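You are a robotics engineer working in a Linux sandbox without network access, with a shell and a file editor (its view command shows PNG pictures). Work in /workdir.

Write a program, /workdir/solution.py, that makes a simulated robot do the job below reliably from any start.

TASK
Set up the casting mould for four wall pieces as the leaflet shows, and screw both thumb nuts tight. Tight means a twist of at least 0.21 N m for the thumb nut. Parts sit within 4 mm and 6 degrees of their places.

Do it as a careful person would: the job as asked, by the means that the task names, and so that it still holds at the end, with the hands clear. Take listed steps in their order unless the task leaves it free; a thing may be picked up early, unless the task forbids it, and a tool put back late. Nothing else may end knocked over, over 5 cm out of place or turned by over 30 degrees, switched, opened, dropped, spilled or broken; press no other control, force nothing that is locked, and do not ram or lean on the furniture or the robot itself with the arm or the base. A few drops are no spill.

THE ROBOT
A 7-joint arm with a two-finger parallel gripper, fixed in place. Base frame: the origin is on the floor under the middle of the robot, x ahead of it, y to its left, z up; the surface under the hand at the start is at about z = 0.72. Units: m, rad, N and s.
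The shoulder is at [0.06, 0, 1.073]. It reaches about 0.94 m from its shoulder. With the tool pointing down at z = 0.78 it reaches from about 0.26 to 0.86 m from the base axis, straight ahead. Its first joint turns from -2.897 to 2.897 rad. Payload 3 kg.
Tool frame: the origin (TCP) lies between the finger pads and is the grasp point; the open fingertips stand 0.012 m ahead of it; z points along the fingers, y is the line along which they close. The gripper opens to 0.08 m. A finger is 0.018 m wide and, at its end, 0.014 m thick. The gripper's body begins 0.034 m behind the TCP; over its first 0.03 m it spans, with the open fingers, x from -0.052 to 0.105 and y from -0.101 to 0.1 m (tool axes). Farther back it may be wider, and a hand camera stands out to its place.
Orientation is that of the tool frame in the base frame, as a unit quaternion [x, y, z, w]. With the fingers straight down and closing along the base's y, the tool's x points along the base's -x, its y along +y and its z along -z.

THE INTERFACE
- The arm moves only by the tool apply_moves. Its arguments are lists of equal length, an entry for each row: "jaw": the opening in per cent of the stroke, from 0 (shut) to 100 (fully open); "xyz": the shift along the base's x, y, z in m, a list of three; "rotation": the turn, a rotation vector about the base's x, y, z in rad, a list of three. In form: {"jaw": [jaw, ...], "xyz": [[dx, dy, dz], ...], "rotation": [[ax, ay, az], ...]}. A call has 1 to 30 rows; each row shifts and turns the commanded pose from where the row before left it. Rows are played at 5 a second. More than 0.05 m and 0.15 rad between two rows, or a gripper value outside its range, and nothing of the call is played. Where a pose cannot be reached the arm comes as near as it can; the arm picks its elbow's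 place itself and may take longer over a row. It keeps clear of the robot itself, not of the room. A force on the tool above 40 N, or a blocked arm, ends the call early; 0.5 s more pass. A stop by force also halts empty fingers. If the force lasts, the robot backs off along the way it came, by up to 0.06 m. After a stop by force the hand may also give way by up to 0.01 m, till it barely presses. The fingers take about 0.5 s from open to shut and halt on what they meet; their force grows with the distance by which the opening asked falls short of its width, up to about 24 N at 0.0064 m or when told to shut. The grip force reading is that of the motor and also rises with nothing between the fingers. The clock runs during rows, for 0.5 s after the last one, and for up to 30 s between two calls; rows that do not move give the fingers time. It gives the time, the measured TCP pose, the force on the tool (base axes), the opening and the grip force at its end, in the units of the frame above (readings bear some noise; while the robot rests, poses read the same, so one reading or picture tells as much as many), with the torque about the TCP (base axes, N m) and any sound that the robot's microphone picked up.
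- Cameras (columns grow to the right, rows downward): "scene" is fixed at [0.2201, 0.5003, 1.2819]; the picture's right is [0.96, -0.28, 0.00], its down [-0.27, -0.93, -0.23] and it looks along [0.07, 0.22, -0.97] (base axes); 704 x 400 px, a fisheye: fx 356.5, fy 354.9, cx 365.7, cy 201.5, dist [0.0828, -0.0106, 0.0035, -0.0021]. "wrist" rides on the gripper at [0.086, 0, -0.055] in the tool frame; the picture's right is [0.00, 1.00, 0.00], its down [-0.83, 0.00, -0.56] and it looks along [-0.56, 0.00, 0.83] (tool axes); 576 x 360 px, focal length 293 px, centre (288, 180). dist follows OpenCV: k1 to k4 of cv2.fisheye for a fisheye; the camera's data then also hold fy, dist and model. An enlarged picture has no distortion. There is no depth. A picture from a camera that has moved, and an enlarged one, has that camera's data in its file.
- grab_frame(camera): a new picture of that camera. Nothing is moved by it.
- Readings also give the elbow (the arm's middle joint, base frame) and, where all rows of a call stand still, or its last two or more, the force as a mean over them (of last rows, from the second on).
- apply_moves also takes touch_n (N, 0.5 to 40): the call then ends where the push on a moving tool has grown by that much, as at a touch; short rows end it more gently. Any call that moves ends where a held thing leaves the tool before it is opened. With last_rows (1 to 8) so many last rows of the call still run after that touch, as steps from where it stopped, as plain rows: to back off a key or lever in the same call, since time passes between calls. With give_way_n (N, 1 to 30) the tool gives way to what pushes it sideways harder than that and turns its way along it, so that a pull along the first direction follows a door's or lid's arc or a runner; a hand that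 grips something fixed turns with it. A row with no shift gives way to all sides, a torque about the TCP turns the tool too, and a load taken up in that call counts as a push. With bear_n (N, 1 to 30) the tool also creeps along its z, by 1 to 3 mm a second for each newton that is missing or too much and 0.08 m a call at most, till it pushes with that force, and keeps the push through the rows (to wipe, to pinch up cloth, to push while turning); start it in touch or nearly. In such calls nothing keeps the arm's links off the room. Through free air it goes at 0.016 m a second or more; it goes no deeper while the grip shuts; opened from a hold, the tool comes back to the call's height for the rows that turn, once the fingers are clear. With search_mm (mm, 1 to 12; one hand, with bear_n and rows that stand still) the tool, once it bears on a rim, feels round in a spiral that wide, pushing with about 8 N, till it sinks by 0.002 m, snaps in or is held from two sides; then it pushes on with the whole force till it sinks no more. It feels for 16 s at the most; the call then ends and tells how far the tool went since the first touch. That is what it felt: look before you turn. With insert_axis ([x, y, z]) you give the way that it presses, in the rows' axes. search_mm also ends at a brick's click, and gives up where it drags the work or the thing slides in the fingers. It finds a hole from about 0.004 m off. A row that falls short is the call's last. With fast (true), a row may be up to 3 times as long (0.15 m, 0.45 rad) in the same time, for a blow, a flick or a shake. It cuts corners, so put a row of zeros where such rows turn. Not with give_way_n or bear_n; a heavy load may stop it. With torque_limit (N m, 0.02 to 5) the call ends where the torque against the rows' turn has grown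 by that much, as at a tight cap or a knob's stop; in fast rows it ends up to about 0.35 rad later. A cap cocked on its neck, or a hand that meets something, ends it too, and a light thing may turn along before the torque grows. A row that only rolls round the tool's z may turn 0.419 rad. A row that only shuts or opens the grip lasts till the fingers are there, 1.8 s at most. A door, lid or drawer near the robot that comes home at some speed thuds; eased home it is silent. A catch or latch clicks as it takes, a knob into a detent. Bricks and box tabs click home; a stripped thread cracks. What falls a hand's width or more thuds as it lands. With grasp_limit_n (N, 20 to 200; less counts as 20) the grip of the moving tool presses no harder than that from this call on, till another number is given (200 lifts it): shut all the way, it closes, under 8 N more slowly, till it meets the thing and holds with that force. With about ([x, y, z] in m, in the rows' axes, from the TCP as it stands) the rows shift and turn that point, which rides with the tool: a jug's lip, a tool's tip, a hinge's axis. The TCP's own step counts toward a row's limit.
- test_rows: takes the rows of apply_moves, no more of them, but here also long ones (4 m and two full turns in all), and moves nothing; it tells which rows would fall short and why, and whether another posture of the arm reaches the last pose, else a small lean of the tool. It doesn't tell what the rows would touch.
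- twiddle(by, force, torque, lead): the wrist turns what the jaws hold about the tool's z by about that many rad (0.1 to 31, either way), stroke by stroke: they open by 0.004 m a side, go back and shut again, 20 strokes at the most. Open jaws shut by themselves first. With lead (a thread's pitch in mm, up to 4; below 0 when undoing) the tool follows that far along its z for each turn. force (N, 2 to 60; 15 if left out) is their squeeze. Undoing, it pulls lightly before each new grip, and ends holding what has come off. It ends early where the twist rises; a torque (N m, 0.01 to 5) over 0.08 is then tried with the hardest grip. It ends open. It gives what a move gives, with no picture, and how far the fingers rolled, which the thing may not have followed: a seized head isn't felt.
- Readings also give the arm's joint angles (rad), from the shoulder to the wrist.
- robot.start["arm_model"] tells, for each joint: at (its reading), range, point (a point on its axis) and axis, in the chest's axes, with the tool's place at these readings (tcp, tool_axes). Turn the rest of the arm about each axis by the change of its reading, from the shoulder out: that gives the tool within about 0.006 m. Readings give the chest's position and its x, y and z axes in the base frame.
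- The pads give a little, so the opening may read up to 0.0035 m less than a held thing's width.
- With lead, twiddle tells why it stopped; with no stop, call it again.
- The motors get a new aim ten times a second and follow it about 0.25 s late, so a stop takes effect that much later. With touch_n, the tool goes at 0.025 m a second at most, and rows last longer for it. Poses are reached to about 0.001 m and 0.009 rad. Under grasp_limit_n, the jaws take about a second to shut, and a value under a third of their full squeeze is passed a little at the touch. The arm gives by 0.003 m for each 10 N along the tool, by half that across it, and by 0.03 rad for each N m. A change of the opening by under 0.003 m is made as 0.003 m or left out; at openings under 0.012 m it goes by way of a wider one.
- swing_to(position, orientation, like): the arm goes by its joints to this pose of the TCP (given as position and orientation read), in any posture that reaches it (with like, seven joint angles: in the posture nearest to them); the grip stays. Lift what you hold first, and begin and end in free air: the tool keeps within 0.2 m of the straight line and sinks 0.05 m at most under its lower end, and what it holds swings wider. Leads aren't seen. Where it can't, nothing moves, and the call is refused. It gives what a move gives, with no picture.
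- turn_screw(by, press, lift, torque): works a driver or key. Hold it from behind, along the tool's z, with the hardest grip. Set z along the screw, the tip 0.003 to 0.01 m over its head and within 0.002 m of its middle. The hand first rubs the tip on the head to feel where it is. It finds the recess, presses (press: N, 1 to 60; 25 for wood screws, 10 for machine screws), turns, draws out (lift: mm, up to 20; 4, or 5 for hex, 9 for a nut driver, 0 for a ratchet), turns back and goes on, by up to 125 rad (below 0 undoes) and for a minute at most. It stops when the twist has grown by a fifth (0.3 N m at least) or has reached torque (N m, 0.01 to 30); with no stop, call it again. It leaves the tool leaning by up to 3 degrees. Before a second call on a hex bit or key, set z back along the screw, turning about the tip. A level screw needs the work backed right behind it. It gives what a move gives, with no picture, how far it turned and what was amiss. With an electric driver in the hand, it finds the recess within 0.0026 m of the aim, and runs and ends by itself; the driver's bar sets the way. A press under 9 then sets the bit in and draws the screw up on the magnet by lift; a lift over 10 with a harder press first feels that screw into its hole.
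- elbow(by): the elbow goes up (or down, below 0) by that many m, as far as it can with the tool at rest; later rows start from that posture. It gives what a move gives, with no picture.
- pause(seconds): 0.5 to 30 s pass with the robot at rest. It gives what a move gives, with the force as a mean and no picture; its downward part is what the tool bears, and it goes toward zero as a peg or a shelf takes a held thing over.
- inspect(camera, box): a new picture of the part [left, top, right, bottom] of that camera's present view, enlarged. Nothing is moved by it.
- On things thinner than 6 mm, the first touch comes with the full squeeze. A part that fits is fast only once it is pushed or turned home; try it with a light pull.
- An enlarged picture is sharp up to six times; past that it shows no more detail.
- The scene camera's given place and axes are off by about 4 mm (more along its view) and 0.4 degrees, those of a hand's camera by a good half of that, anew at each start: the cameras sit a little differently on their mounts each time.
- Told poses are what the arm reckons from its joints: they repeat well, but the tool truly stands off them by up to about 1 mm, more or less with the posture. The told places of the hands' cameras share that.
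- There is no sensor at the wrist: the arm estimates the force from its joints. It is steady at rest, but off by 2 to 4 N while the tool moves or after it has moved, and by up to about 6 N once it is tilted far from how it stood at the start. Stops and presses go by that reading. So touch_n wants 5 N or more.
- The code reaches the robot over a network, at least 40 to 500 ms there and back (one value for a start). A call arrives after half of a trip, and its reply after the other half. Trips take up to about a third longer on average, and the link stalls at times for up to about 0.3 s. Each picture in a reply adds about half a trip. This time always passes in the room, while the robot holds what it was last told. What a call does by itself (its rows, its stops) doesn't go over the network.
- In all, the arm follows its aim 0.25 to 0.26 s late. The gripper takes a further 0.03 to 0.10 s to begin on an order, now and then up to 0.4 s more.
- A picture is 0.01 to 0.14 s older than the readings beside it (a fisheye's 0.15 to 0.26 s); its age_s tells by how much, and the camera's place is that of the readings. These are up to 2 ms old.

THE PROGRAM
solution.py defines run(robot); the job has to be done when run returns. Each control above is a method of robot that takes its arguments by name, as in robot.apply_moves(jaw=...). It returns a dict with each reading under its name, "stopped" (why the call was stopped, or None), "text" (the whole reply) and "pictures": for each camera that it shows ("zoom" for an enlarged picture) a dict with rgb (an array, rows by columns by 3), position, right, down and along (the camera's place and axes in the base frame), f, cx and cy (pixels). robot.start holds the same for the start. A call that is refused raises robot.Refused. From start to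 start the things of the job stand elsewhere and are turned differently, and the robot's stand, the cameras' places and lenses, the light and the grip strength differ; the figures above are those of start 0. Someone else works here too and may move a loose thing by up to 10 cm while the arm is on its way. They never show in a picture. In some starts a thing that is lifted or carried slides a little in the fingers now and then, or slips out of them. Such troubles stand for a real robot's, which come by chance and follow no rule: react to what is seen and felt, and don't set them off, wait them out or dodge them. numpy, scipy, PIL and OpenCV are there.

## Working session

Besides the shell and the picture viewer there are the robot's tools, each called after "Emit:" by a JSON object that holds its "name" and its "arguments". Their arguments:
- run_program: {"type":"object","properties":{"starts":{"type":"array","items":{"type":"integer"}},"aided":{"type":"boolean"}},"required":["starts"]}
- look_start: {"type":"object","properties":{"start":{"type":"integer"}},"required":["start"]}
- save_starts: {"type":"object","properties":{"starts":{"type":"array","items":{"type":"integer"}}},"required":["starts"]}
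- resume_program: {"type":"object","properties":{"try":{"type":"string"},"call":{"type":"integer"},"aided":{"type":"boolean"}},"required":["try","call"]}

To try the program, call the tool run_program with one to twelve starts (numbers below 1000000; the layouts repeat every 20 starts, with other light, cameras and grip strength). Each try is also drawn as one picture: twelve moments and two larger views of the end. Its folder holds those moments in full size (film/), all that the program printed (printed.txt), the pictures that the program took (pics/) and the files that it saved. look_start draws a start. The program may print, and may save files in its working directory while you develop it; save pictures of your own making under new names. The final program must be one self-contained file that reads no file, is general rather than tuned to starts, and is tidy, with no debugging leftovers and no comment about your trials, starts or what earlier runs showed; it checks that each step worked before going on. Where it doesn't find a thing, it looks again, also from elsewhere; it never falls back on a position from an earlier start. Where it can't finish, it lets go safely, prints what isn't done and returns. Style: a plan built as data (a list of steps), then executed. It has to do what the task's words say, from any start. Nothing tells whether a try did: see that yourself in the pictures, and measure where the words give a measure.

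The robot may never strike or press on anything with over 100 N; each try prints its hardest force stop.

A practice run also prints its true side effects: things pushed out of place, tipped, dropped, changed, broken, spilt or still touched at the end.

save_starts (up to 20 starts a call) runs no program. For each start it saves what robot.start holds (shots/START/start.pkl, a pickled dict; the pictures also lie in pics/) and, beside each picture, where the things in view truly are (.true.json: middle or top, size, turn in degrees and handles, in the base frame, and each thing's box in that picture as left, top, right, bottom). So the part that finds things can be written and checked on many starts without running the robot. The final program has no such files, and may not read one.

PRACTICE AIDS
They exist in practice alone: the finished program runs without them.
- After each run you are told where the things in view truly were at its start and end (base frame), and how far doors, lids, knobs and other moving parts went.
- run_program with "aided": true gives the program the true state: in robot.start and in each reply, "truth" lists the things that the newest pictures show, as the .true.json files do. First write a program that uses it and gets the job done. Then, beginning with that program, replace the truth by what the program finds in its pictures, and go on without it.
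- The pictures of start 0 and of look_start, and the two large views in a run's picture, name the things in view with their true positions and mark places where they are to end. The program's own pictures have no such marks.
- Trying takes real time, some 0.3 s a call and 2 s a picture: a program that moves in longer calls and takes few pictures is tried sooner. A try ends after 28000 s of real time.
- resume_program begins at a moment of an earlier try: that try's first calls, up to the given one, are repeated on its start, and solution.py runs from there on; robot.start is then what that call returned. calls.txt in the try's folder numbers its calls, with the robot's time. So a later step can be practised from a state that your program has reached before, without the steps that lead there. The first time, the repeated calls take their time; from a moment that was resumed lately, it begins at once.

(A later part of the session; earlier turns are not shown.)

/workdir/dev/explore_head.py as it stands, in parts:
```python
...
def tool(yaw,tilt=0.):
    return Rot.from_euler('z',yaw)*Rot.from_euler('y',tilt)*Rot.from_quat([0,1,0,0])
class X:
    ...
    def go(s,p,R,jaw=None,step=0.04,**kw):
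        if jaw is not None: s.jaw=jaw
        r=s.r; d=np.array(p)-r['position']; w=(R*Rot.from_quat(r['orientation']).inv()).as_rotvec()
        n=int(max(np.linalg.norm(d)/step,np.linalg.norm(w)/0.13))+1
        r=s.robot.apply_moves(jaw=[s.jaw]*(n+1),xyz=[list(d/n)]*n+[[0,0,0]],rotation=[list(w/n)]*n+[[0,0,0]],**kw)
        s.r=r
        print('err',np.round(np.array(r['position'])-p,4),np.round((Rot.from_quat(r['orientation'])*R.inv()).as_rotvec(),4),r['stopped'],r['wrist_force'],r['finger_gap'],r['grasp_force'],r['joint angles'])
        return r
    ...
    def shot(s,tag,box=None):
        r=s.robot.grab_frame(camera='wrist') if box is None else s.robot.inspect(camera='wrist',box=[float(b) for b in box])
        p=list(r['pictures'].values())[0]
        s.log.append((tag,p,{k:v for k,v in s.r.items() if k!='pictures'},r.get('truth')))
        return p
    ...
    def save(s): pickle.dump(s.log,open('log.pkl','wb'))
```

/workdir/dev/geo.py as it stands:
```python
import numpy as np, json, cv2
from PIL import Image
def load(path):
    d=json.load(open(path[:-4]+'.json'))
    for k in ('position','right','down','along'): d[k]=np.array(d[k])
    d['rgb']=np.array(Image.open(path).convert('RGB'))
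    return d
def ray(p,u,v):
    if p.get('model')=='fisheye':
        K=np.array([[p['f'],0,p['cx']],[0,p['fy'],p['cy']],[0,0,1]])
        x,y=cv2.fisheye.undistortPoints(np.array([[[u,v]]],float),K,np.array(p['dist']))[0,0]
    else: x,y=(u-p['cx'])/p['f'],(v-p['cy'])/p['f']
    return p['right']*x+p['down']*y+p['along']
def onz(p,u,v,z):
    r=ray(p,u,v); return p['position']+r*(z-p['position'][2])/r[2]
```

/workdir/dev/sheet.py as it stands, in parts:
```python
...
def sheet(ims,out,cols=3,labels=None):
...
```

View /workdir/pics/a.png

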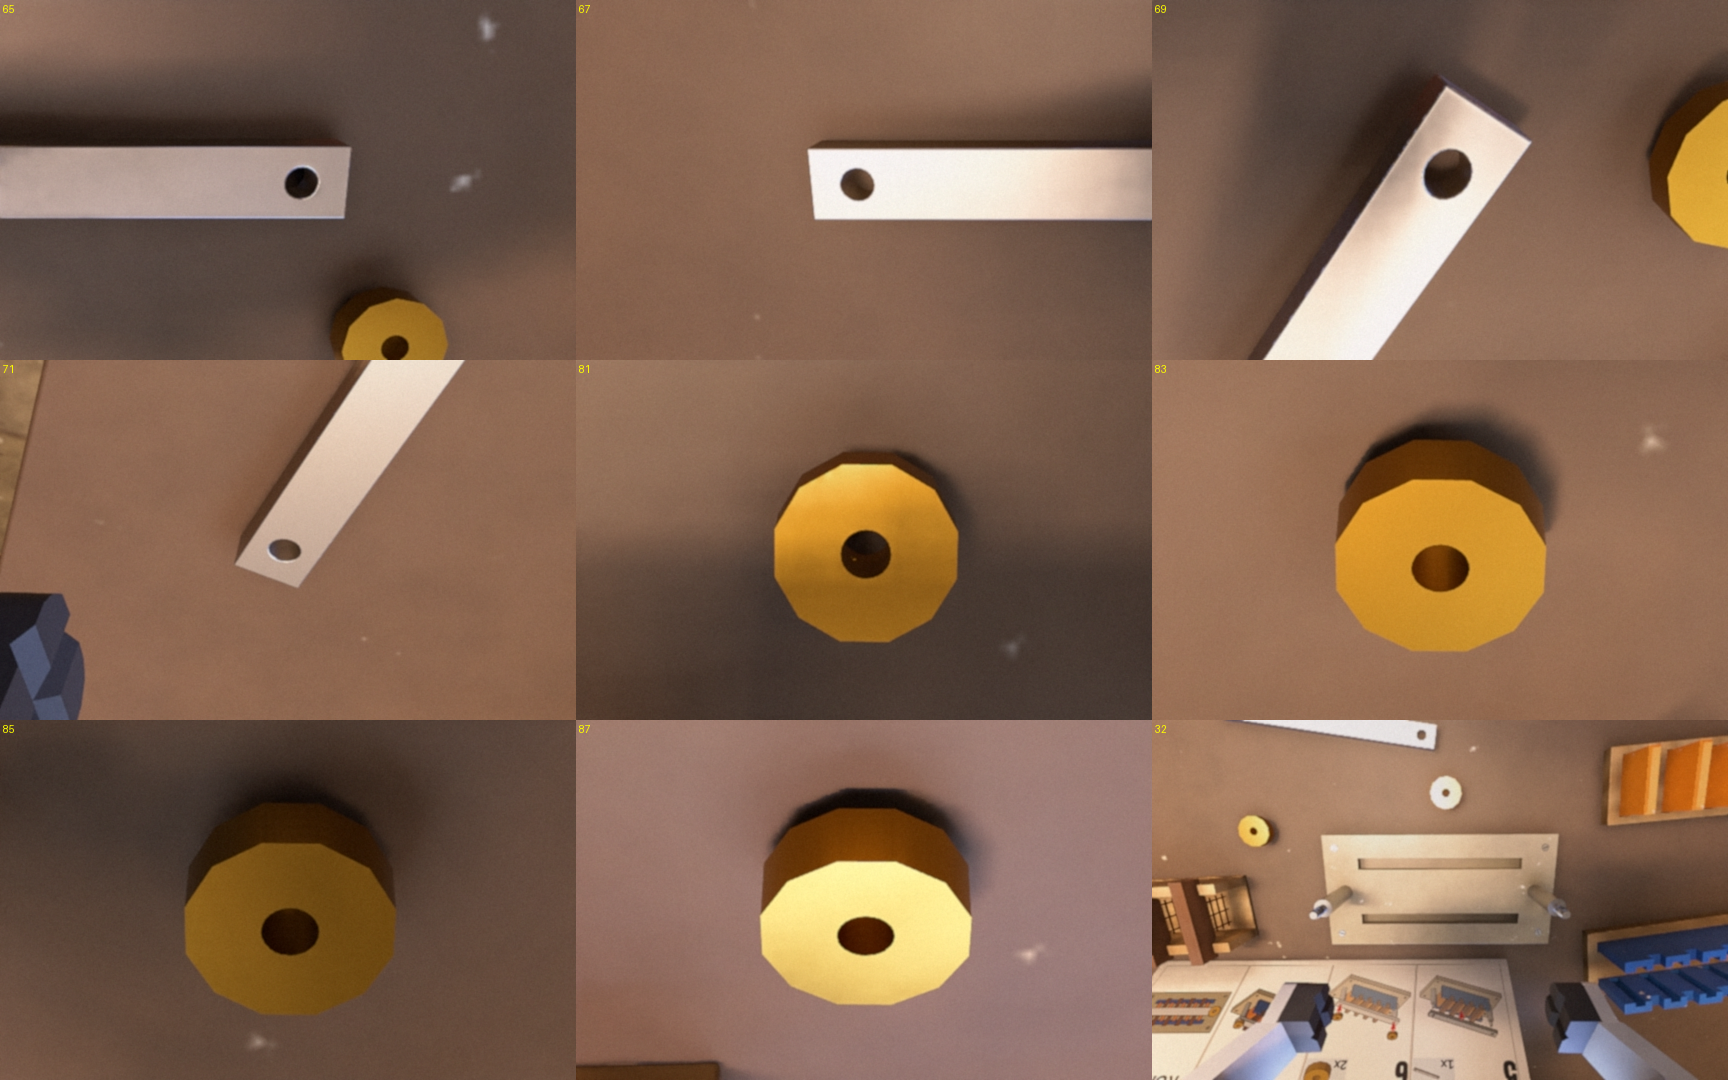

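```bash
cd /workdir; cat > dev/meas.py <<'EOF'
import numpy as np, cv2, pickle
from scipy.spatial.transform import Rotation as Rot
from scipy.optimize import least_squares
from scipy.ndimage import map_coordinates, gaussian_filter1d
def cam(p,cal):
    R=np.stack([p['right'],p['down'],p['along']],1); u,s,vt=np.linalg.svd(R); R=u@vt
    return R@Rot.from_rotvec(cal[3:6]).as_matrix(), p['position']+R@cal[:3]
def proj(p,cal,X):
    R,t=cam(p,cal); q=(X-t)@R
    f=p['f']*(1+(cal[6] if len(cal)>6 else 0))
    return np.stack([p['cx']+f*q[:,0]/q[:,2],p['cy']+f*q[:,1]/q[:,2]],1)-0.5
def loop(pts): return [(pts[i],pts[(i+1)%len(pts)]) for i in range(len(pts))]
def rect(x,y,z,a,b): return loop([(x-a,y-b,z),(x+a,y-b,z),(x+a,y+b,z),(x-a,y+b,z)])
def circ(x,y,z,r,n=24,ph=0): return loop([(x+r*np.cos(t),y+r*np.sin(t),z) for t in ph+np.arange(n)*2*np.pi/n])
def post(x,y,a,b,z0,z1): return [((x+i*a,y+j*b,z0),(x+i*a,y+j*b,z1)) for i in(-1,1) for j in(-1,1)]
def hidden(X,eye,boxes,cyls=()):
    h=np.zeros(len(X),bool); d=eye-X; d[np.abs(d)<1e-9]=1e-9
    for lo,hi in boxes:
        lo=np.array(lo)+0.15;hi=np.array(hi)-0.15
        a=(lo-X)/d;b=(hi-X)/d
        t0=np.minimum(a,b).max(1);t1=np.maximum(a,b).min(1)
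        h|=(t1>np.maximum(t0,0))
    for x,y,r,z0,z1 in cyls:
        r=r-0.15;o=X[:,:2]-[x,y];A=(d[:,:2]**2).sum(1);B=(o*d[:,:2]).sum(1);C=(o**2).sum(1)-r*r
        D=B*B-A*C;s=np.sqrt(np.maximum(D,0));t0=np.maximum((-B-s)/A,(z0+.15-X[:,2])/d[:,2]);t1=np.minimum((-B+s)/A,(z1-.15-X[:,2])/d[:,2])
        h|=(D>0)&(t1>np.maximum(t0,0))
    return h
class Obj:
    def __init__(s,fn,par,pose,pics,free):
        s.fn=fn;s.par=dict(par);s.par.update(zip(['X','Y','Z','A'],pose));s.pics=pics;s.free=free
        E=np.array(fn(s.par)[0],float); n=np.maximum(1,(np.linalg.norm(E[:,1]-E[:,0],axis=1)/1.5).astype(int))
        s.idx=np.repeat(np.arange(len(E)),n); s.t=np.concatenate([(np.arange(k)+.5)/k for k in n])
    def pts(s,par):
        E=np.array(s.fn(par)[0],float)[s.idx]; P=E[:,0]+(E[:,1]-E[:,0])*s.t[:,None]; D=E[:,1]-E[:,0]; D/=np.linalg.norm(D,axis=1)[:,None]
        R=Rot.from_euler('z',par['A'],degrees=True).as_matrix(); T=np.array([par['X'],par['Y'],par['Z']])
        return P,(P@R.T+T)/1000,D@R.T,R,T
    def match(s,cal,rad):
        P,W,D,R,T=s.pts(s.par); m=s.fn(s.par); out=[]
        for p in s.pics:
            eye=(cam(p,cal)[1]*1000-T)@R
            uv=proj(p,cal,W); t=proj(p,cal,W+D*1e-4)-uv; t/=np.linalg.norm(t,axis=1)[:,None]; n=t[:,::-1]*[1,-1]
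            ok=~hidden(P,eye,*m[1:])&(uv>8).all(1)&(uv<[568,352]).all(1)
            i=np.where(ok)[0]
            k=np.arange(-rad-3,rad+3.01,.25)
            if 'img' not in p: p['img']=p['rgb'].astype(np.float32)
            prof=0
            for o in(-2,-1,0,1,2):
                q=(uv[i]+t[i]*o)[:,None]+n[i][:,None]*k[None,:,None]
                prof=prof+np.stack([map_coordinates(p['img'][...,c],[q[...,1],q[...,0]],order=1,mode='nearest') for c in range(3)],-1)/5
            g=np.linalg.norm(gaussian_filter1d(prof,3,axis=1,order=1),axis=2)*4
            pk=(g[:,1:-1]>=g[:,:-2])&(g[:,1:-1]>g[:,2:])&(np.abs(k[1:-1])<=rad)
            sc=pk*np.minimum(g[:,1:-1],25)*np.exp(-.5*(k[1:-1]/rad)**2*2); j=sc.argmax(1)+1; a=np.arange(len(i))
            gg=g[a,j]; good=(sc.max(1)>0)&(gg>4)
            off=k[j]+.25*.5*(g[a,j-1]-g[a,j+1])/(g[a,j-1]-2*gg+g[a,j+1]-1e-9)
            out.append((i[good],(uv[i]+n[i]*off[:,None])[good],n[i][good],np.minimum(gg[good]/12,1)))
        s.m=out
    def res(s,par,cal,shift=None):
        W=s.pts(par)[1]
        return np.concatenate([((proj(p,cal,W[i]+(0 if shift is None else shift(p)))-q)*n).sum(1)*w for p,(i,q,n,w) in zip(s.pics,s.m)])
    def draw(s,cal):
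        P,W,D,R,T=s.pts(s.par); m=s.fn(s.par); ims=[]
        for p in s.pics:
            im=p['rgb'].copy(); eye=(cam(p,cal)[1]*1000-T)@R
            for u,v in proj(p,cal,W[~hidden(P,eye,*m[1:])]):
                if 0<=u<575 and 0<=v<359: im[int(round(v)),int(round(u))]=(0,255,0)
            ims.append(im)
        return ims
def solve(objs,cal,freecal,rads):
    cal=np.array(cal,float)
    for rad in rads:
        for o in objs:o.match(cal,rad)
        x0=np.r_[cal[freecal]*1000,[o.par[k] for o in objs for k in o.free]]
        def un(x):
            c=cal.copy();c[freecal]=x[:len(freecal)]/1000;j=len(freecal);ps=[]
            for o in objs:
                p=dict(o.par);p.update(zip(o.free,x[j:]));j+=len(o.free);ps.append(p)
            return c,ps
        def f(x):
            c,ps=un(x);return np.concatenate([o.res(p,c) for o,p in zip(objs,ps)]+[(x-x0)*.3])
        r=least_squares(f,x0,loss='cauchy',f_scale=max(rad/5,.6),max_nfev=8,diff_step=None)
        cal,ps=un(r.x)
        for o,p in zip(objs,ps):o.par=p
        print(rad,len(r.fun),'med',np.median(np.abs(r.fun)).round(3),(cal*1000).round(2))
    for o in objs: print({k:round(float(v),2) for k,v in o.par.items()})
    return cal
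def base(p):
    E=rect(0,0,0,p['L'],p['W'])+rect(0,0,-p['H'],p['L'],p['W'])+post(0,0,p['L'],p['W'],-p['H'],0);B=[];C=[]
    for s in(-1,1):
        E+=rect(0,s*p['sy'],0,p['sl'],p['sw'])+rect(0,s*p['sy'],-p['sd'],p['sl'],p['sw'])
        E+=circ(s*p['px'],0,p['h1'],p['r1'])+circ(s*p['px'],0,p['h2'],p['r2'],12)+circ(s*p['px'],0,0,p['r1'])
        for t in(-1,1):E+=circ(s*p['cx'],t*p['cy'],0.2,p['cr'],12)
        C+=[(s*p['px'],0,p['r1'],0,p['h1']),(s*p['px'],0,4,p['h1'],p['h2']-2)]
        B+=[((s*(p['L']+p['sl'])/2-(p['L']-p['sl'])/2,-p['W'],-p['H']),(s*(p['L']+p['sl'])/2+(p['L']-p['sl'])/2,p['W'],0))]
    a=p['sy']-p['sw'];b=p['sy']+p['sw']
    B+=[((-p['L'],y0,-p['H']),(p['L'],y1,0)) for y0,y1 in[(-p['W'],-b),(-a,a),(b,p['W'])]]+[((-p['L'],-p['W'],-p['H']),(p['L'],p['W'],-p['sd']))]
    return E,B,C
def sides(p):
    E=rect(0,0,15,100,42);B=[((-100,-42,0),(100,42,15))];T=p['T']
    for s in(-1,1):
        yo=s*(p['y']+p['t']);yi=s*(p['y']-p['t']);yg=yi+s*p['gd'];P=p['P']
        for k in range(-2,3):
            x=k*P;x0=-p['L'] if k==-2 else x-P/2+p['nw'];x1=p['L'] if k==2 else x+P/2-p['nw'];g=p['gw']
            E+=loop([(x0,yo,T),(x1,yo,T),(x1,yi,T),(x+g,yi,T),(x+g,yg,T),(x-g,yg,T),(x-g,yi,T),(x0,yi,T)])
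            E+=[((x+e*g,yi,T),(x+e*g,yi,p['gz'])) for e in(-1,1)]+rect(x,(yi+yg)/2,p['gz'],g,p['gd']/2)
            for xa,xb,ya,yb in[(x0,x1,yo,yg),(x0,x-g,yo,yi),(x+g,x1,yo,yi)]:B+=[((xa,min(ya,yb),5),(xb,max(ya,yb),T))]
            if k<2:
                E+=rect(x+P/2,s*p['y'],T-p['nd'],p['nw'],p['t'])+post(x+P/2,s*p['y'],p['nw'],p['t'],T-p['nd'],T)
                B+=[((x+g,min(yo,yi),5),(x+P-g,max(yo,yi),T-p['nd']))]
        E+=post(0,s*p['y'],p['L'],p['t'],15,T)
    return E,B
def plates(p):
    E=rect(0,0,p['hh'],p['hl'],p['hw']);B=[((-105,-38,0),(105,38,15))]
    for k in range(-2,3):
        x=k*p['P'];E+=rect(x,0,p['T'],p['t']-p['bt'],p['w']-p['bw'])+rect(x,0,p['T']-p['bh'],p['t'],p['w'])+post(x,0,p['t'],p['w'],15,p['T']-p['bh'])
        B+=[((x-p['t'],-p['w'],5),(x+p['t'],p['w'],p['T']-p['bh'])),((x-p['t']+p['bt'],-p['w']+p['bw'],5),(x+p['t']-p['bt'],p['w']-p['bw'],p['T']))]
    return E,B
def cages(p):
    E=[];B=[]
    for s in(-1,1):
        E+=rect(0,s*p['ry'],p['rh'],p['rl'],p['rw']);B+=[((-p['rl'],s*p['ry']-p['rw'],0),(p['rl'],s*p['ry']+p['rw'],p['rh']))]
    for k in np.arange(4)-1.5:
        x=k*p['P'];E+=rect(x,0,p['T'],p['t'],p['w'])+post(x,0,p['t'],p['w'],p['T']-14,p['T'])+rect(x,0,p['T']-p['h'],p['t']-1,p['w'])[0::2];B+=[((x-p['t'],-p['w'],p['T']-p['h']),(x+p['t'],p['w'],p['T']))]
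    return E,B
def bar(p):
    return rect(0,0,p['H'],p['L'],p['W'])+circ(p['hx'],0,p['H'],p['r'])+circ(-p['hx'],0,p['H'],p['r']),[]
def nut(p):
    return circ(0,0,p['H'],p['R'],12)+circ(0,0,p['H'],p['r'],16),[]
EOF
cat > dev/m1.py <<'EOF'
import sys; sys.path.insert(0,'dev')
from meas import *; from sheet import sheet
import geo
L=pickle.load(open('runs/005_start0/log.pkl','rb'))
def tri(obs):
    A=0;b=0
    for i,u,v in obs:
        p=L[i][1];r=geo.ray(p,u,v);r/=np.linalg.norm(r);M=np.eye(3)-np.outer(r,r);A=A+M;b=b+M@p['position']
    return (np.linalg.solve(A,b)*1000).round(1)
print('tip',tri([(33,390,234),(37,350,276)]),tri([(35,188,234),(43,220,280)]))
print('shoulder',tri([(33,356,208),(37,323,232),(45,356,313)]),tri([(35,222,208),(43,251,235),(47,221,313)]))
print('corner',tri([(33,325,333),(37,526,199),(41,161,236),(45,295,265)]),tri([(35,255,333),(39,419,235),(43,50,200),(47,283,265)]))
print('slot',tri([(33,223,229),(41,205,134),(45,203,185)]),tri([(33,221,264),(41,173,147),(45,193,213)]),tri([(35,358,229),(39,374,132),(47,375,185)]),tri([(33,236,34),(41,385,61),(45,257,7)]))
EOF
python3 dev/m1.py
```

```text
tip [338.  538.3 826. ] [481.7 395.4 825.5]
shoulder [337.9 538.5 805.2] [481.7 395.1 805. ]
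corner [365.9 595.  742.7] [538.4 423.7 741.7]
slot [366.  545.7 742.2] [374.2 553.7 742.4] [488.3 423.9 741.9] [323.1 502.6 742.2]
```

```bash
cd /workdir; cat > dev/m2.py <<'EOF'
import sys; sys.path.insert(0,'dev')
from meas import *; from sheet import sheet
L=pickle.load(open('runs/005_start0/log.pkl','rb'))
def pics(n): return [l[1] for l in L if l[0]==n and l[1]['f']>400]
cal=np.zeros(7)
def mk(fn,par,pose,n): return Obj(fn,par,pose,pics(n),['X','Y','Z','A'])
B=mk(base,dict(L=121,W=60,H=22,sy=31,sl=86.5,sw=6.3,sd=10,px=101.5,h1=63,h2=83.5,r1=8.5,r2=3.2,cx=110,cy=48,cr=4),[409.8,466.8,742,-44.9],'base')
B.free+=list(k for k in B.par if k not in 'XYZA')
cal=solve([B],cal,[0,1,2,3,4,5],[14,10,7,5,3,2,2])
sheet(B.draw(cal),'pics/a.png',3)
pickle.dump((cal,B.par),open('dev/cal0.pkl','wb'))
EOF
time python3 dev/m2.py
```

```text
14 5939 med 0.399 [ 0.55 -0.58 -1.76  0.95 -1.64 -0.1   0.  ]
10 5963 med 0.255 [ 0.93 -0.77 -6.14  0.59 -3.07  1.38  0.  ]
7 4608 med 0.256 [ 1.01 -0.89 -5.86  0.26 -3.42  2.01  0.  ]
5 4611 med 0.237 [ 1.   -0.87 -5.88  0.43 -3.41  2.3   0.  ]
3 4609 med 0.209 [ 0.77 -0.9  -7.03  0.49 -2.55  1.53  0.  ]
2 4514 med 0.2 [ 0.67 -0.89 -7.32  0.57 -2.19  1.19  0.  ]
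2 4506 med 0.197 [ 0.65 -0.89 -7.44  0.55 -2.09  1.07  0.  ]
{'L': 125.62, 'W': 62.05, 'H': 4.04, 'sy': 31.19, 'sl': 88.94, 'sw': 6.21, 'sd': 11.64, 'px': 104.76, 'h1': 64.66, 'h2': 85.86, 'r1': 8.08, 'r2': 3.14, 'cx': 112.81, 'cy': 48.42, 'cr': 3.72, 'X': 409.37, 'Y': 466.62, 'Z': 740.64, 'A': -45.04}
real	0m6.057s
user	0m8.083s
sys	0m0.172s
```

View /workdir/pics/a.png

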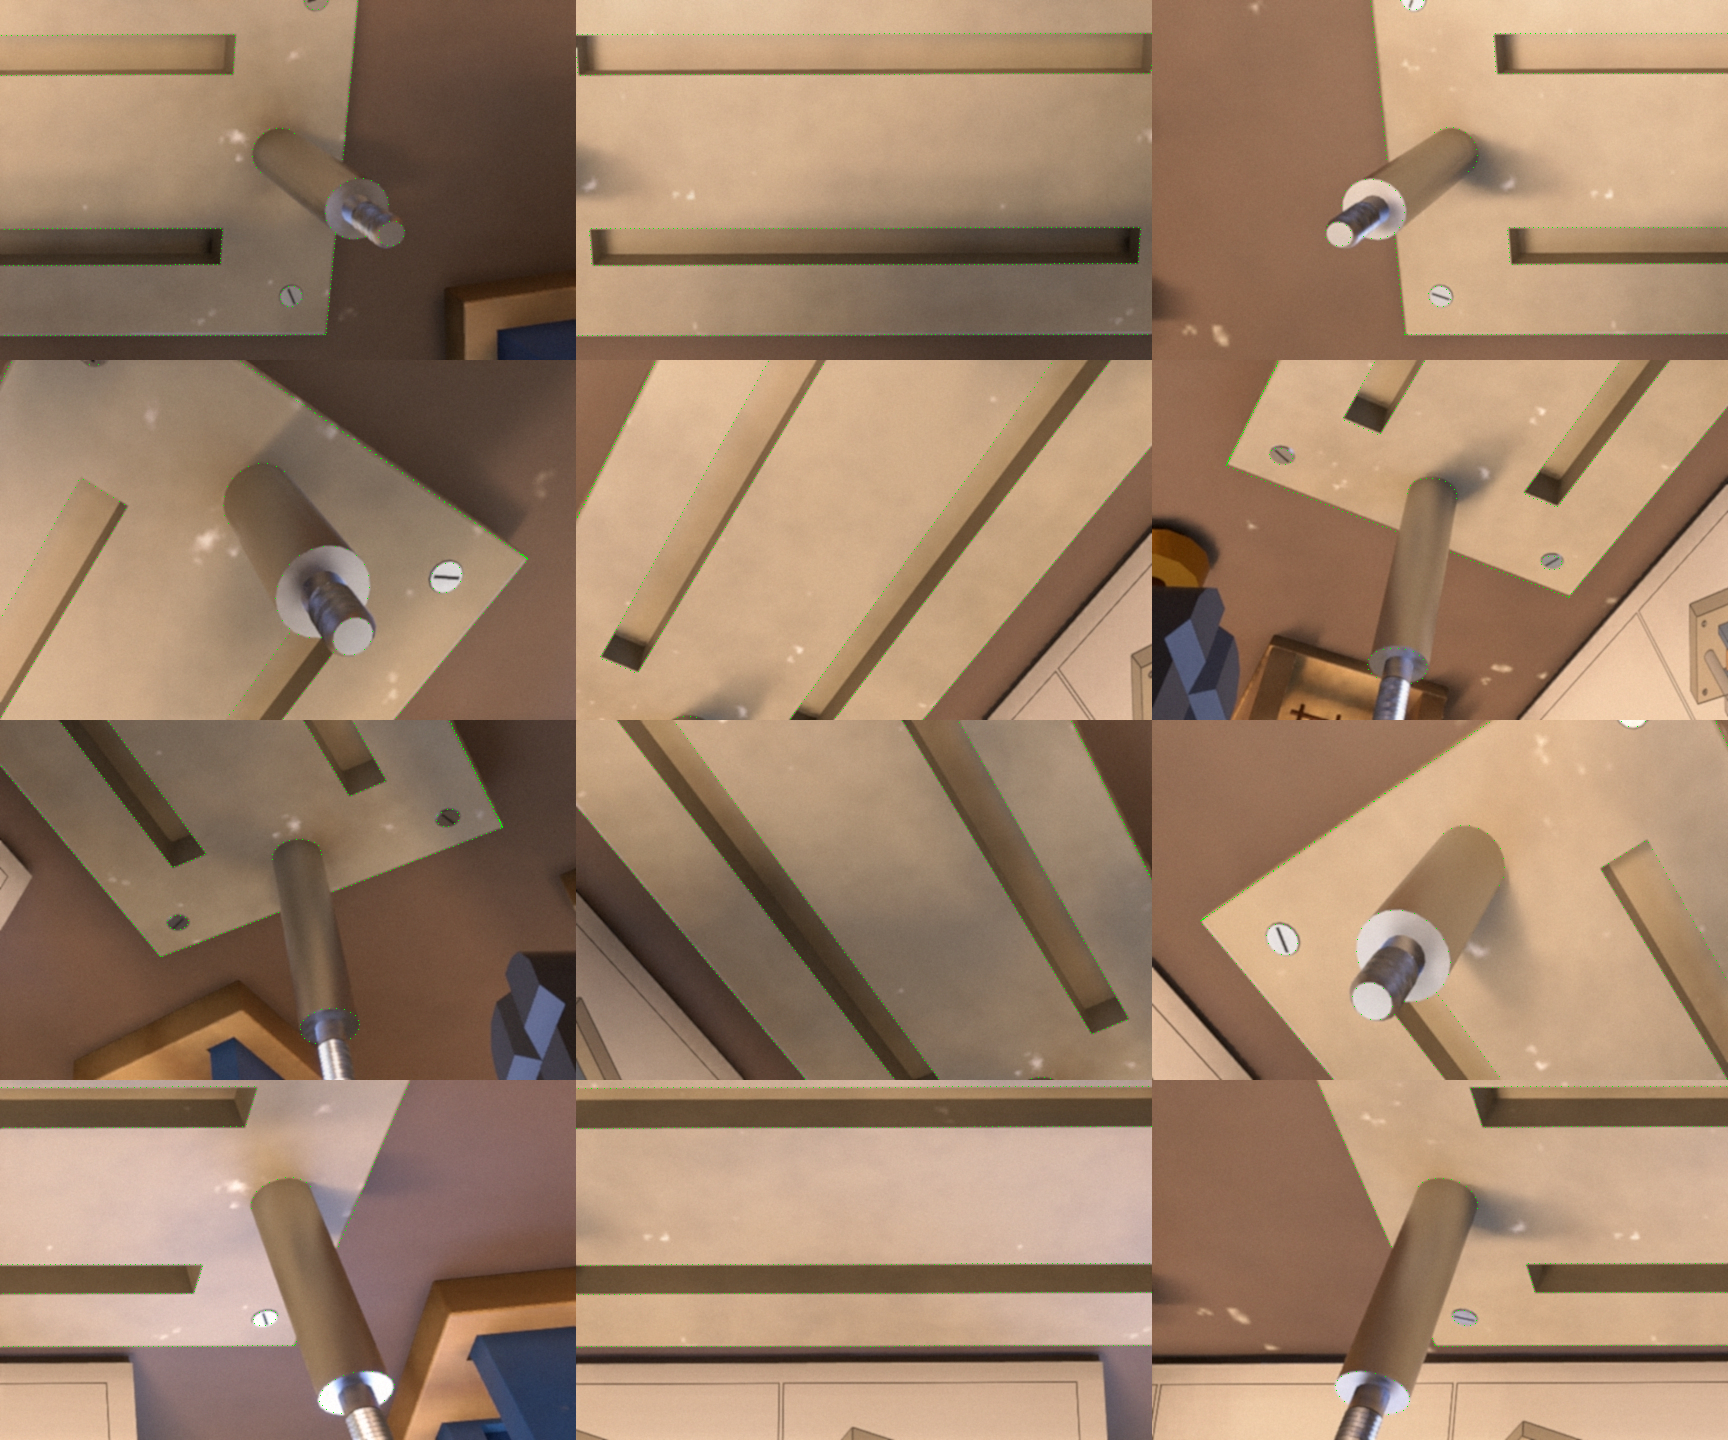

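```bash
cd /workdir; cat > dev/m3.py <<'EOF'
import sys; sys.path.insert(0,'dev')
from meas import *; from sheet import sheet
L=pickle.load(open('runs/005_start0/log.pkl','rb'))
def pics(n): return [l[1] for l in L if l[0]==n and l[1]['f']>400]
cal,bp=pickle.load(open('dev/cal0.pkl','rb'))
def mk(fn,par,pose,n): return Obj(fn,par,pose,pics(n),['X','Y','Z','A'])
bp['H']=20
B=mk(base,bp,[bp[k] for k in 'XYZA'],'base')
S=mk(sides,dict(T=67,y=24,t=6,gd=5,P=36,L=88,nw=6.2,gw=5.2,gz=17,nd=8),[270.5,718.5,720,-37],'sides')
P=mk(plates,dict(hh=15,hl=105,hw=38,P=44,T=55,t=5,w=29.5,bt=1,bw=2.5,bh=2),[130,581,720,-40],'plates')
C=mk(cages,dict(ry=31,rh=52,rl=95,rw=5,P=48,T=68,t=6,w=42,h=20),[651.3,260.8,720,-42],'cages')
R=mk(bar,dict(H=12,L=118,W=11,hx=104,r=5),[374,259,720,-53],'bar')
N=mk(nut,dict(H=16,R=15.5,r=4),[503,281,720,119+15],'nut')
O=[B,S,P,C,R,N]
cal=solve(O,cal,[],[12,8,5])
for o in O: o.free+=[k for k in o.par if k not in 'XYZA' and (o,k) not in [(B,'H'),(S,'T'),(P,'T'),(C,'T'),(R,'H'),(N,'H'),(S,'L'),(R,'L'),(P,'P'),(C,'P')]]
cal=solve(O,cal,[0,1,2,3,4,5],[8,6,4,3,2,2])
cal2=solve(O,cal,[0,1,2,3,4,5,6],[2,2])
sheet([S.draw(cal2)[i] for i in(1,3,10)]+[P.draw(cal2)[i] for i in(1,3,10)]+[C.draw(cal2)[i] for i in(1,4,10)],'pics/a.png',3)
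pickle.dump((cal,[o.par for o in O]),open('dev/cal1.pkl','wb'))
EOF
time python3 dev/m3.py
```

```text
12 33878 med 0.682 [ 0.65 -0.89 -7.44  0.55 -2.09  1.07  0.  ]
8 33646 med 0.614 [ 0.65 -0.89 -7.44  0.55 -2.09  1.07  0.  ]
5 33485 med 0.564 [ 0.65 -0.89 -7.44  0.55 -2.09  1.07  0.  ]
{'L': 125.62, 'W': 62.05, 'H': 20.0, 'sy': 31.19, 'sl': 88.94, 'sw': 6.21, 'sd': 11.64, 'px': 104.76, 'h1': 64.66, 'h2': 85.86, 'r1': 8.08, 'r2': 3.14, 'cx': 112.81, 'cy': 48.42, 'cr': 3.72, 'X': 409.34, 'Y': 466.71, 'Z': 740.54, 'A': -45.05}
{'T': 67.0, 'y': 24.0, 't': 6.0, 'gd': 5.0, 'P': 36.0, 'L': 88.0, 'nw': 6.2, 'gw': 5.2, 'gz': 17.0, 'nd': 8.0, 'X': 269.77, 'Y': 718.48, 'Z': 720.74, 'A': -36.53}
{'hh': 15.0, 'hl': 105.0, 'hw': 38.0, 'P': 44.0, 'T': 55.0, 't': 5.0, 'w': 29.5, 'bt': 1.0, 'bw': 2.5, 'bh': 2.0, 'X': 129.06, 'Y': 580.77, 'Z': 720.63, 'A': -40.01}
{'ry': 31.0, 'rh': 52.0, 'rl': 95.0, 'rw': 5.0, 'P': 48.0, 'T': 68.0, 't': 6.0, 'w': 42.0, 'h': 20.0, 'X': 650.28, 'Y': 260.97, 'Z': 720.78, 'A': -42.24}
{'H': 12.0, 'L': 118.0, 'W': 11.0, 'hx': 104.0, 'r': 5.0, 'X': 372.71, 'Y': 259.7, 'Z': 720.3, 'A': -53.02}
{'H': 16.0, 'R': 15.5, 'r': 4.0, 'X': 502.22, 'Y': 280.91, 'Z': 721.06, 'A': 134.17}
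8 33680 med 0.316 [ 1.19 -1.08 -5.45  0.24 -4.4   2.84  0.  ]
6 32950 med 0.3 [ 1.25 -1.09 -5.37  0.26 -4.65  3.08  0.  ]
4 32889 med 0.288 [ 1.27 -1.08 -5.32  0.28 -4.72  3.19  0.  ]
3 32893 med 0.284 [ 1.27 -1.1  -5.29  0.24 -4.71  3.15  0.  ]
2 32515 med 0.278 [ 1.27 -1.1  -5.29  0.25 -4.73  3.18  0.  ]
2 32502 med 0.278 [ 1.28 -1.1  -5.29  0.26 -4.75  3.21  0.  ]
{'L': 124.51, 'W': 61.6, 'H': 20.0, 'sy': 30.95, 'sl': 88.15, 'sw': 6.17, 'sd': 11.65, 'px': 104.0, 'h1': 64.08, 'h2': 85.11, 'r1': 8.03, 'r2': 3.13, 'cx': 111.97, 'cy': 48.05, 'cr': 3.67, 'X': 409.38, 'Y': 466.58, 'Z': 740.68, 'A': -45.21}
{'T': 67.0, 'y': 23.99, 't': 6.01, 'gd': 4.91, 'P': 35.99, 'L': 88.0, 'nw': 6.26, 'gw': 5.2, 'gz': 16.73, 'nd': 7.92, 'X': 269.95, 'Y': 718.45, 'Z': 720.2, 'A': -36.71}
{'hh': 14.43, 'hl': 104.88, 'hw': 37.88, 'P': 44.0, 'T': 55.0, 't': 5.03, 'w': 29.41, 'bt': 1.43, 'bw': 2.45, 'bh': 2.49, 'X': 129.24, 'Y': 580.87, 'Z': 720.25, 'A': -40.2}
{'ry': 31.0, 'rh': 51.98, 'rl': 94.99, 'rw': 4.99, 'P': 48.0, 'T': 68.0, 't': 6.08, 'w': 42.01, 'h': 21.83, 'X': 650.53, 'Y': 261.06, 'Z': 720.11, 'A': -42.39}
{'H': 12.0, 'L': 118.0, 'W': 10.88, 'hx': 104.01, 'r': 4.9, 'X': 372.93, 'Y': 259.44, 'Z': 720.0, 'A': -53.18}
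{'H': 16.0, 'R': 16.14, 'r': 4.32, 'X': 502.62, 'Y': 281.12, 'Z': 720.01, 'A': 148.1}
2 32537 med 0.276 [ 1.26 -1.1  -4.77  0.28 -4.7   3.14 -2.02]
2 33015 med 0.275 [ 1.26 -1.09 -4.76  0.32 -4.66  3.15 -2.08]
{'L': 124.54, 'W': 61.61, 'H': 20.0, 'sy': 30.96, 'sl': 88.18, 'sw': 6.17, 'sd': 11.65, 'px': 103.97, 'h1': 64.09, 'h2': 85.13, 'r1': 8.02, 'r2': 3.12, 'cx': 111.99, 'cy': 48.05, 'cr': 3.67, 'X': 409.37, 'Y': 466.59, 'Z': 740.68, 'A': -45.2}
{'T': 67.0, 'y': 23.99, 't': 6.01, 'gd': 4.91, 'P': 36.0, 'L': 88.0, 'nw': 6.26, 'gw': 5.2, 'gz': 16.74, 'nd': 7.92, 'X': 269.94, 'Y': 718.45, 'Z': 720.21, 'A': -36.7}
{'hh': 14.52, 'hl': 104.9, 'hw': 37.9, 'P': 44.0, 'T': 55.0, 't': 5.03, 'w': 29.41, 'bt': 1.43, 'bw': 2.45, 'bh': 2.48, 'X': 129.23, 'Y': 580.87, 'Z': 720.26, 'A': -40.19}
{'ry': 31.0, 'rh': 51.97, 'rl': 95.01, 'rw': 4.99, 'P': 48.0, 'T': 68.0, 't': 6.08, 'w': 42.01, 'h': 21.84, 'X': 650.53, 'Y': 261.06, 'Z': 720.12, 'A': -42.39}
{'H': 12.0, 'L': 118.0, 'W': 10.88, 'hx': 104.0, 'r': 4.91, 'X': 372.94, 'Y': 259.42, 'Z': 720.01, 'A': -53.17}
{'H': 16.0, 'R': 16.1, 'r': 4.31, 'X': 502.61, 'Y': 281.12, 'Z': 720.01, 'A': 149.03}
real	0m55.035s
user	1m8.966s
sys	0m0.858s
```

View /workdir/pics/a.png

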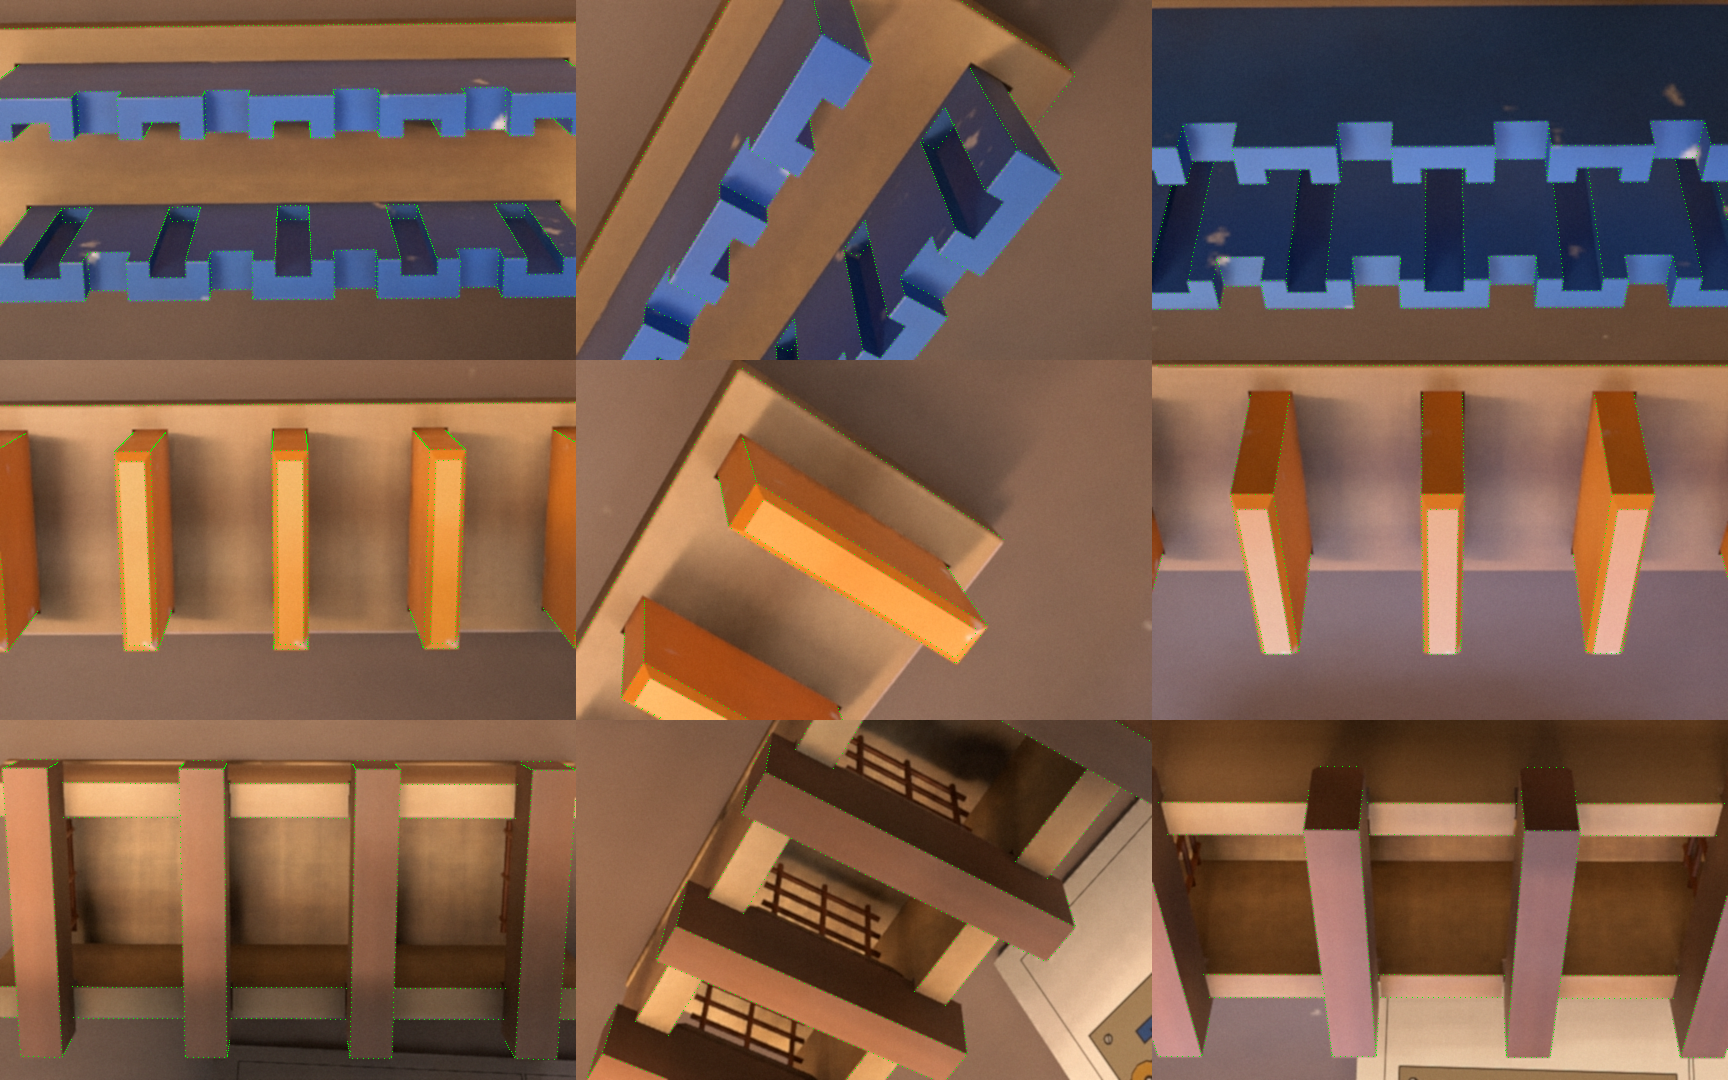

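```bash
cd /workdir; cat dev/explore_head.py > solution.py; cat >> solution.py <<'EOF'
def at(P,x,y,z):
    a=np.radians(P[2]); return np.array([P[0]+x*np.cos(a)-y*np.sin(a),P[1]+x*np.sin(a)+y*np.cos(a),z])/1000
def run(robot):
    x=X(robot)
    B=(409.38,466.58,-45.2);S=(269.95,718.45,-36.7);P=(129.24,580.87,-40.2);C=(650.53,261.06,-42.4);R=(372.93,259.44,-53.2)
    up=np.array([0,0,1e-3])
    def grip(j,**kw):
        x.jaw=j; x.r=robot.apply_moves(jaw=[j],xyz=[[0,0,0]],rotation=[[0,0,0]],**kw); print('grip',x.r['finger_gap'],x.r['grasp_force'],x.r['wrist_force'],x.r['stopped'])
    def show(name):
        x.go([0.28,0.55,0.98],tool(np.radians(60),1.2))
        r=robot.grab_frame(camera='scene'); p=r['pictures']['scene']; x.log.append((name+'s',p,None,None))
        import cv2
        d=np.array(x.r['position'])+Rot.from_quat(x.r['orientation']).apply([0,0,0.02])-p['position']
        q=np.array([[[d@p['right'],d@p['down'],d@p['along']]]])
        u,v=cv2.fisheye.projectPoints(q,np.zeros(3),np.zeros(3),np.array([[p['f'],0,p['cx']],[0,p['fy'],p['cy']],[0,0,1]]),np.array(p['dist']))[0][0,0]
        h=110 if name in('side','bar') else 70
        p=robot.inspect(camera='scene',box=[max(u-h,0),max(v-h,0),u+h,min(v+h,400)])['pictures']['zoom']; x.log.append((name+'z',p,None,None))
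    def pp(name,src,a0,dst,a1,w,sh=False,short=0):
        print('---',name)
        R0=tool(np.radians(a0));R1=tool(np.radians(a1))
        x.go([src[0],src[1],0.9],R0,jaw=(w+12)/0.8)
        x.go(src+up*25,R0);x.go(src,R0,step=0.01); grip(0); x.shot(name+'_g')
        x.go(src+up*20,R0,step=0.01);x.go([src[0],src[1],0.92],R0); x.shot(name+'_h')
        if sh: show(name)
        x.go([dst[0],dst[1],0.92],R1)
        return R1
    def put(name,dst,R1,h,w):
        x.go(dst+up*(h+4),R1,step=0.02);x.go(dst+up*(h+4),R1); x.shot(name+'_a')
        x.go(dst-up*1.5,R1,step=0.005,touch_n=12); print(x.r['text'] if x.r['stopped'] else '', x.r['torque']); x.shot(name+'_b')
        grip((w+8)/0.8)
        x.go([dst[0],dst[1],0.9],R1); x.shot(name+'_c')
    for s in(1,-1):
        d=at(B,0,31*s,741+50); R1=pp('side',at(S,0,24*s,787),S[2]+180,d,B[2]+180,12,s==1); put('side',d,R1,12,12)
    for k in range(5):
        d=at(B,36*(k-2),0,741+50+4.5); R1=pp('plate',at(P,44*(k-2),0,775-2),P[2]+90,d,B[2]+90,10,k==0); put('plate',d,R1,44,10)
    for k in range(4):
        d=at(B,36*(k-1.5),0,741+64); R1=pp('cage',at(C,48*(k-1.5),0,788),C[2]+90,d,B[2]+90,12,k==0); put('cage',d,R1,46,12)
    d=at(B,0,0,741+64+14); R1=pp('bar',at(R,0,0,734),R[2]+180,d,B[2]+180,22,True); put('bar',d,R1,22,22)
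    d=at(B,104,0,741+84+14.5); R1=pp('nut',np.array([.5026,.2811,.7345]),44,d,44,31,True)
    x.go(d+up*5,R1);x.go(d+up*5,R1);x.shot('nut_a')
    x.go(d-up*6,R1,step=0.003,touch_n=6);print(x.r['text']);x.shot('nut_b')
    for i in range(3):
        x.r=robot.twiddle(by=25,force=20,torque=0.3,lead=1.25);print(x.r['text']);x.shot('nut_t')
    x.save()
EOF
```

```text
(no output)
```

Emit:
{"name": "run_program", "arguments": {"starts": [0], "aided": true}}

```text
start 0: the program ran to its end; ended at 442 s after 239 calls; force stops 0; side effects: none; picture: runs/006_start0/film.png
truly, at the start (base frame, m): mould side middle [0.256, 0.699, 0.756], turned -37.0 degrees; mould side middle [0.285, 0.738, 0.756], turned 143.0 degrees; mould plate middle [0.063, 0.638, 0.75], turned -40.0 degrees; mould plate middle [0.096, 0.609, 0.75], turned -40.0 degrees; mould plate middle [0.13, 0.581, 0.75], turned -40.0 degrees; mould plate middle [0.164, 0.553, 0.75], turned -40.0 degrees; mould plate middle [0.197, 0.524, 0.75], turned -40.0 degrees; wire cage middle [0.598, 0.309, 0.758], turned -42.0 degrees; wire cage middle [0.633, 0.277, 0.758], turned -42.0 degrees; wire cage middle [0.669, 0.245, 0.758], turned -42.0 degrees; wire cage middle [0.705, 0.212, 0.758], turned -42.0 degrees; clamp bar middle [0.374, 0.259, 0.726], turned -53.0 degrees; thumb nut middle [0.503, 0.281, 0.728], turned 119.0 degrees; thumb nut middle [0.333, 0.398, 0.728], turned 161.0 degrees; plate holder middle [0.13, 0.581, 0.727], turned -40.0 degrees; wash tile middle [-0.071, 0.707, 0.724], turned -42.0 degrees
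truly, at the end (base frame, m): mould side middle [0.388, 0.445, 0.759], turned -45.0 degrees; mould side middle [0.432, 0.489, 0.759], turned 135.0 degrees; mould plate middle [0.359, 0.518, 0.765], turned -45.0 degrees; mould plate middle [0.384, 0.492, 0.765], turned -45.0 degrees; mould plate middle [0.41, 0.466, 0.765], turned -45.0 degrees; mould plate middle [0.436, 0.442, 0.765], turned -45.0 degrees; mould plate middle [0.461, 0.416, 0.765], turned -45.0 degrees; wire cage middle [0.371, 0.505, 0.774], turned -45.0 degrees; wire cage middle [0.397, 0.479, 0.774], turned -45.0 degrees; wire cage middle [0.423, 0.454, 0.774], turned -45.0 degrees; wire cage middle [0.447, 0.428, 0.774], turned -45.0 degrees; clamp bar middle [0.41, 0.466, 0.81], turned -45.0 degrees; thumb nut middle [0.484, 0.393, 0.824], turned -31.0 degrees; thumb nut middle [0.333, 0.398, 0.728], turned 161.0 degrees; leaflet middle [0.632, 0.507, 0.853], turned -45.0 degrees; cage holder middle [0.65, 0.262, 0.746], turned -42.0 degrees
 None [-0.7, -0.8, -0.7] 0.0283 23.6 [0.456, 0.454, 0.29, 2.117, -0.225, 0.599, 0.134]
err [0.0006 0.0002 0.0002] [0.     0.     0.0009] None [0.1, -0.8, -1.1] 0.0283 23.5 [0.454, 0.454, 0.29, 2.114, -0.223, 0.602, 0.131]
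err [ 0.0004 -0.0003  0.0062] [0.     0.     0.0009] stopped in row 4: the force on the tool changed by as much as was asked; the commanded pose now lies on the row's line, as far along as the tool got [-1.9, -1.3, -0.1] 0.0285 23.6 [0.456, 0.463, 0.286, 2.115, -0.227, 0.593, 0.133]
clock: 278.1
position: [0.4831, 0.3925, 0.8397]
orientation: [-0.375, 0.927, 0.0, 0.0]
wrist_force: [-1.9, -1.3, -0.1]
torque: [0.06, 0.09, -0.05]
finger_gap: 0.0285
grasp_force: 23.6
joint angles: [0.456, 0.463, 0.286, 2.115, -0.227, 0.593, 0.133]
elbow: [0.24, 0.1139, 1.3211]
joints allow a turn about the tool's z of: [2.793, -4.189]
chest position: [0.0001, -0.0, 1.0729]
chest axes: [[1.0, 0.0, 0.0], [0.0, 1.0, 0.0], [0.0, 0.0, 1.0]]
stopped in row 4: the force on the tool changed by as much as was asked; the commanded pose now lies on the row's line, as far along as the tool got
clock: 339.8
position: [0.4836, 0.3934, 0.8384]
orientation: [0.75, 0.661, 0.005, -0.004]
wrist_force: [1.7, -0.8, 1.1]
mean force: [1.53, -0.8, 1.07]
torque: [0.12, 0.2, 0.13]
finger_gap: 0.0444
grasp_force: 0.1
joint angles: [1.384, 0.553, -0.63, 2.096, 0.553, 0.648, 2.072]
elbow: [0.1489, 0.21, 1.307]
chest position: [0.0001, -0.0, 1.0729]
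chest axes: [[1.0, 0.0, 0.0], [0.0, 1.0, 0.0], [0.0, 0.0, 1.0]]
fingers rolled: 18.151
strokes: 7
clock: 399.3
position: [0.4836, 0.3934, 0.8347]
orientation: [0.755, 0.656, 0.005, -0.003]
wrist_force: [0.4, -0.3, 0.5]
mean force: [0.22, -0.51, 0.25]
torque: [0.16, 0.2, -0.2]
finger_gap: 0.0444
grasp_force: 0.0
joint angles: [1.393, 0.567, -0.637, 2.093, 0.571, 0.644, 2.073]
elbow: [0.148, 0.2132, 1.304]
chest position: [0.0001, -0.0, 1.0729]
chest axes: [[1.0, 0.0, 0.0], [0.0, 1.0, 0.0], [0.0, 0.0, 1.0]]
fingers rolled: 15.708
strokes: 6
clock: 441.7
position: [0.4836, 0.3935, 0.8338]
orientation: [-0.646, 0.763, 0.004, 0.005]
wrist_force: [-0.8, -0.5, -0.1]
mean force: [-0.86, -0.39, -0.15]
torque: [0.19, -0.04, -0.17]
finger_gap: 0.0444
grasp_force: 0.1
joint angles: [0.583, 0.463, 0.161, 2.121, -0.119, 0.557, -0.579]
elbow: [0.231, 0.1291, 1.32]
chest position: [0.0001, -0.0, 1.0729]
chest axes: [[1.0, 0.0, 0.0], [0.0, 1.0, 0.0], [0.0, 0.0, 1.0]]
fingers rolled: 6.178
strokes: 5
stopped: the twist at the wrist rose to the torque asked for
```

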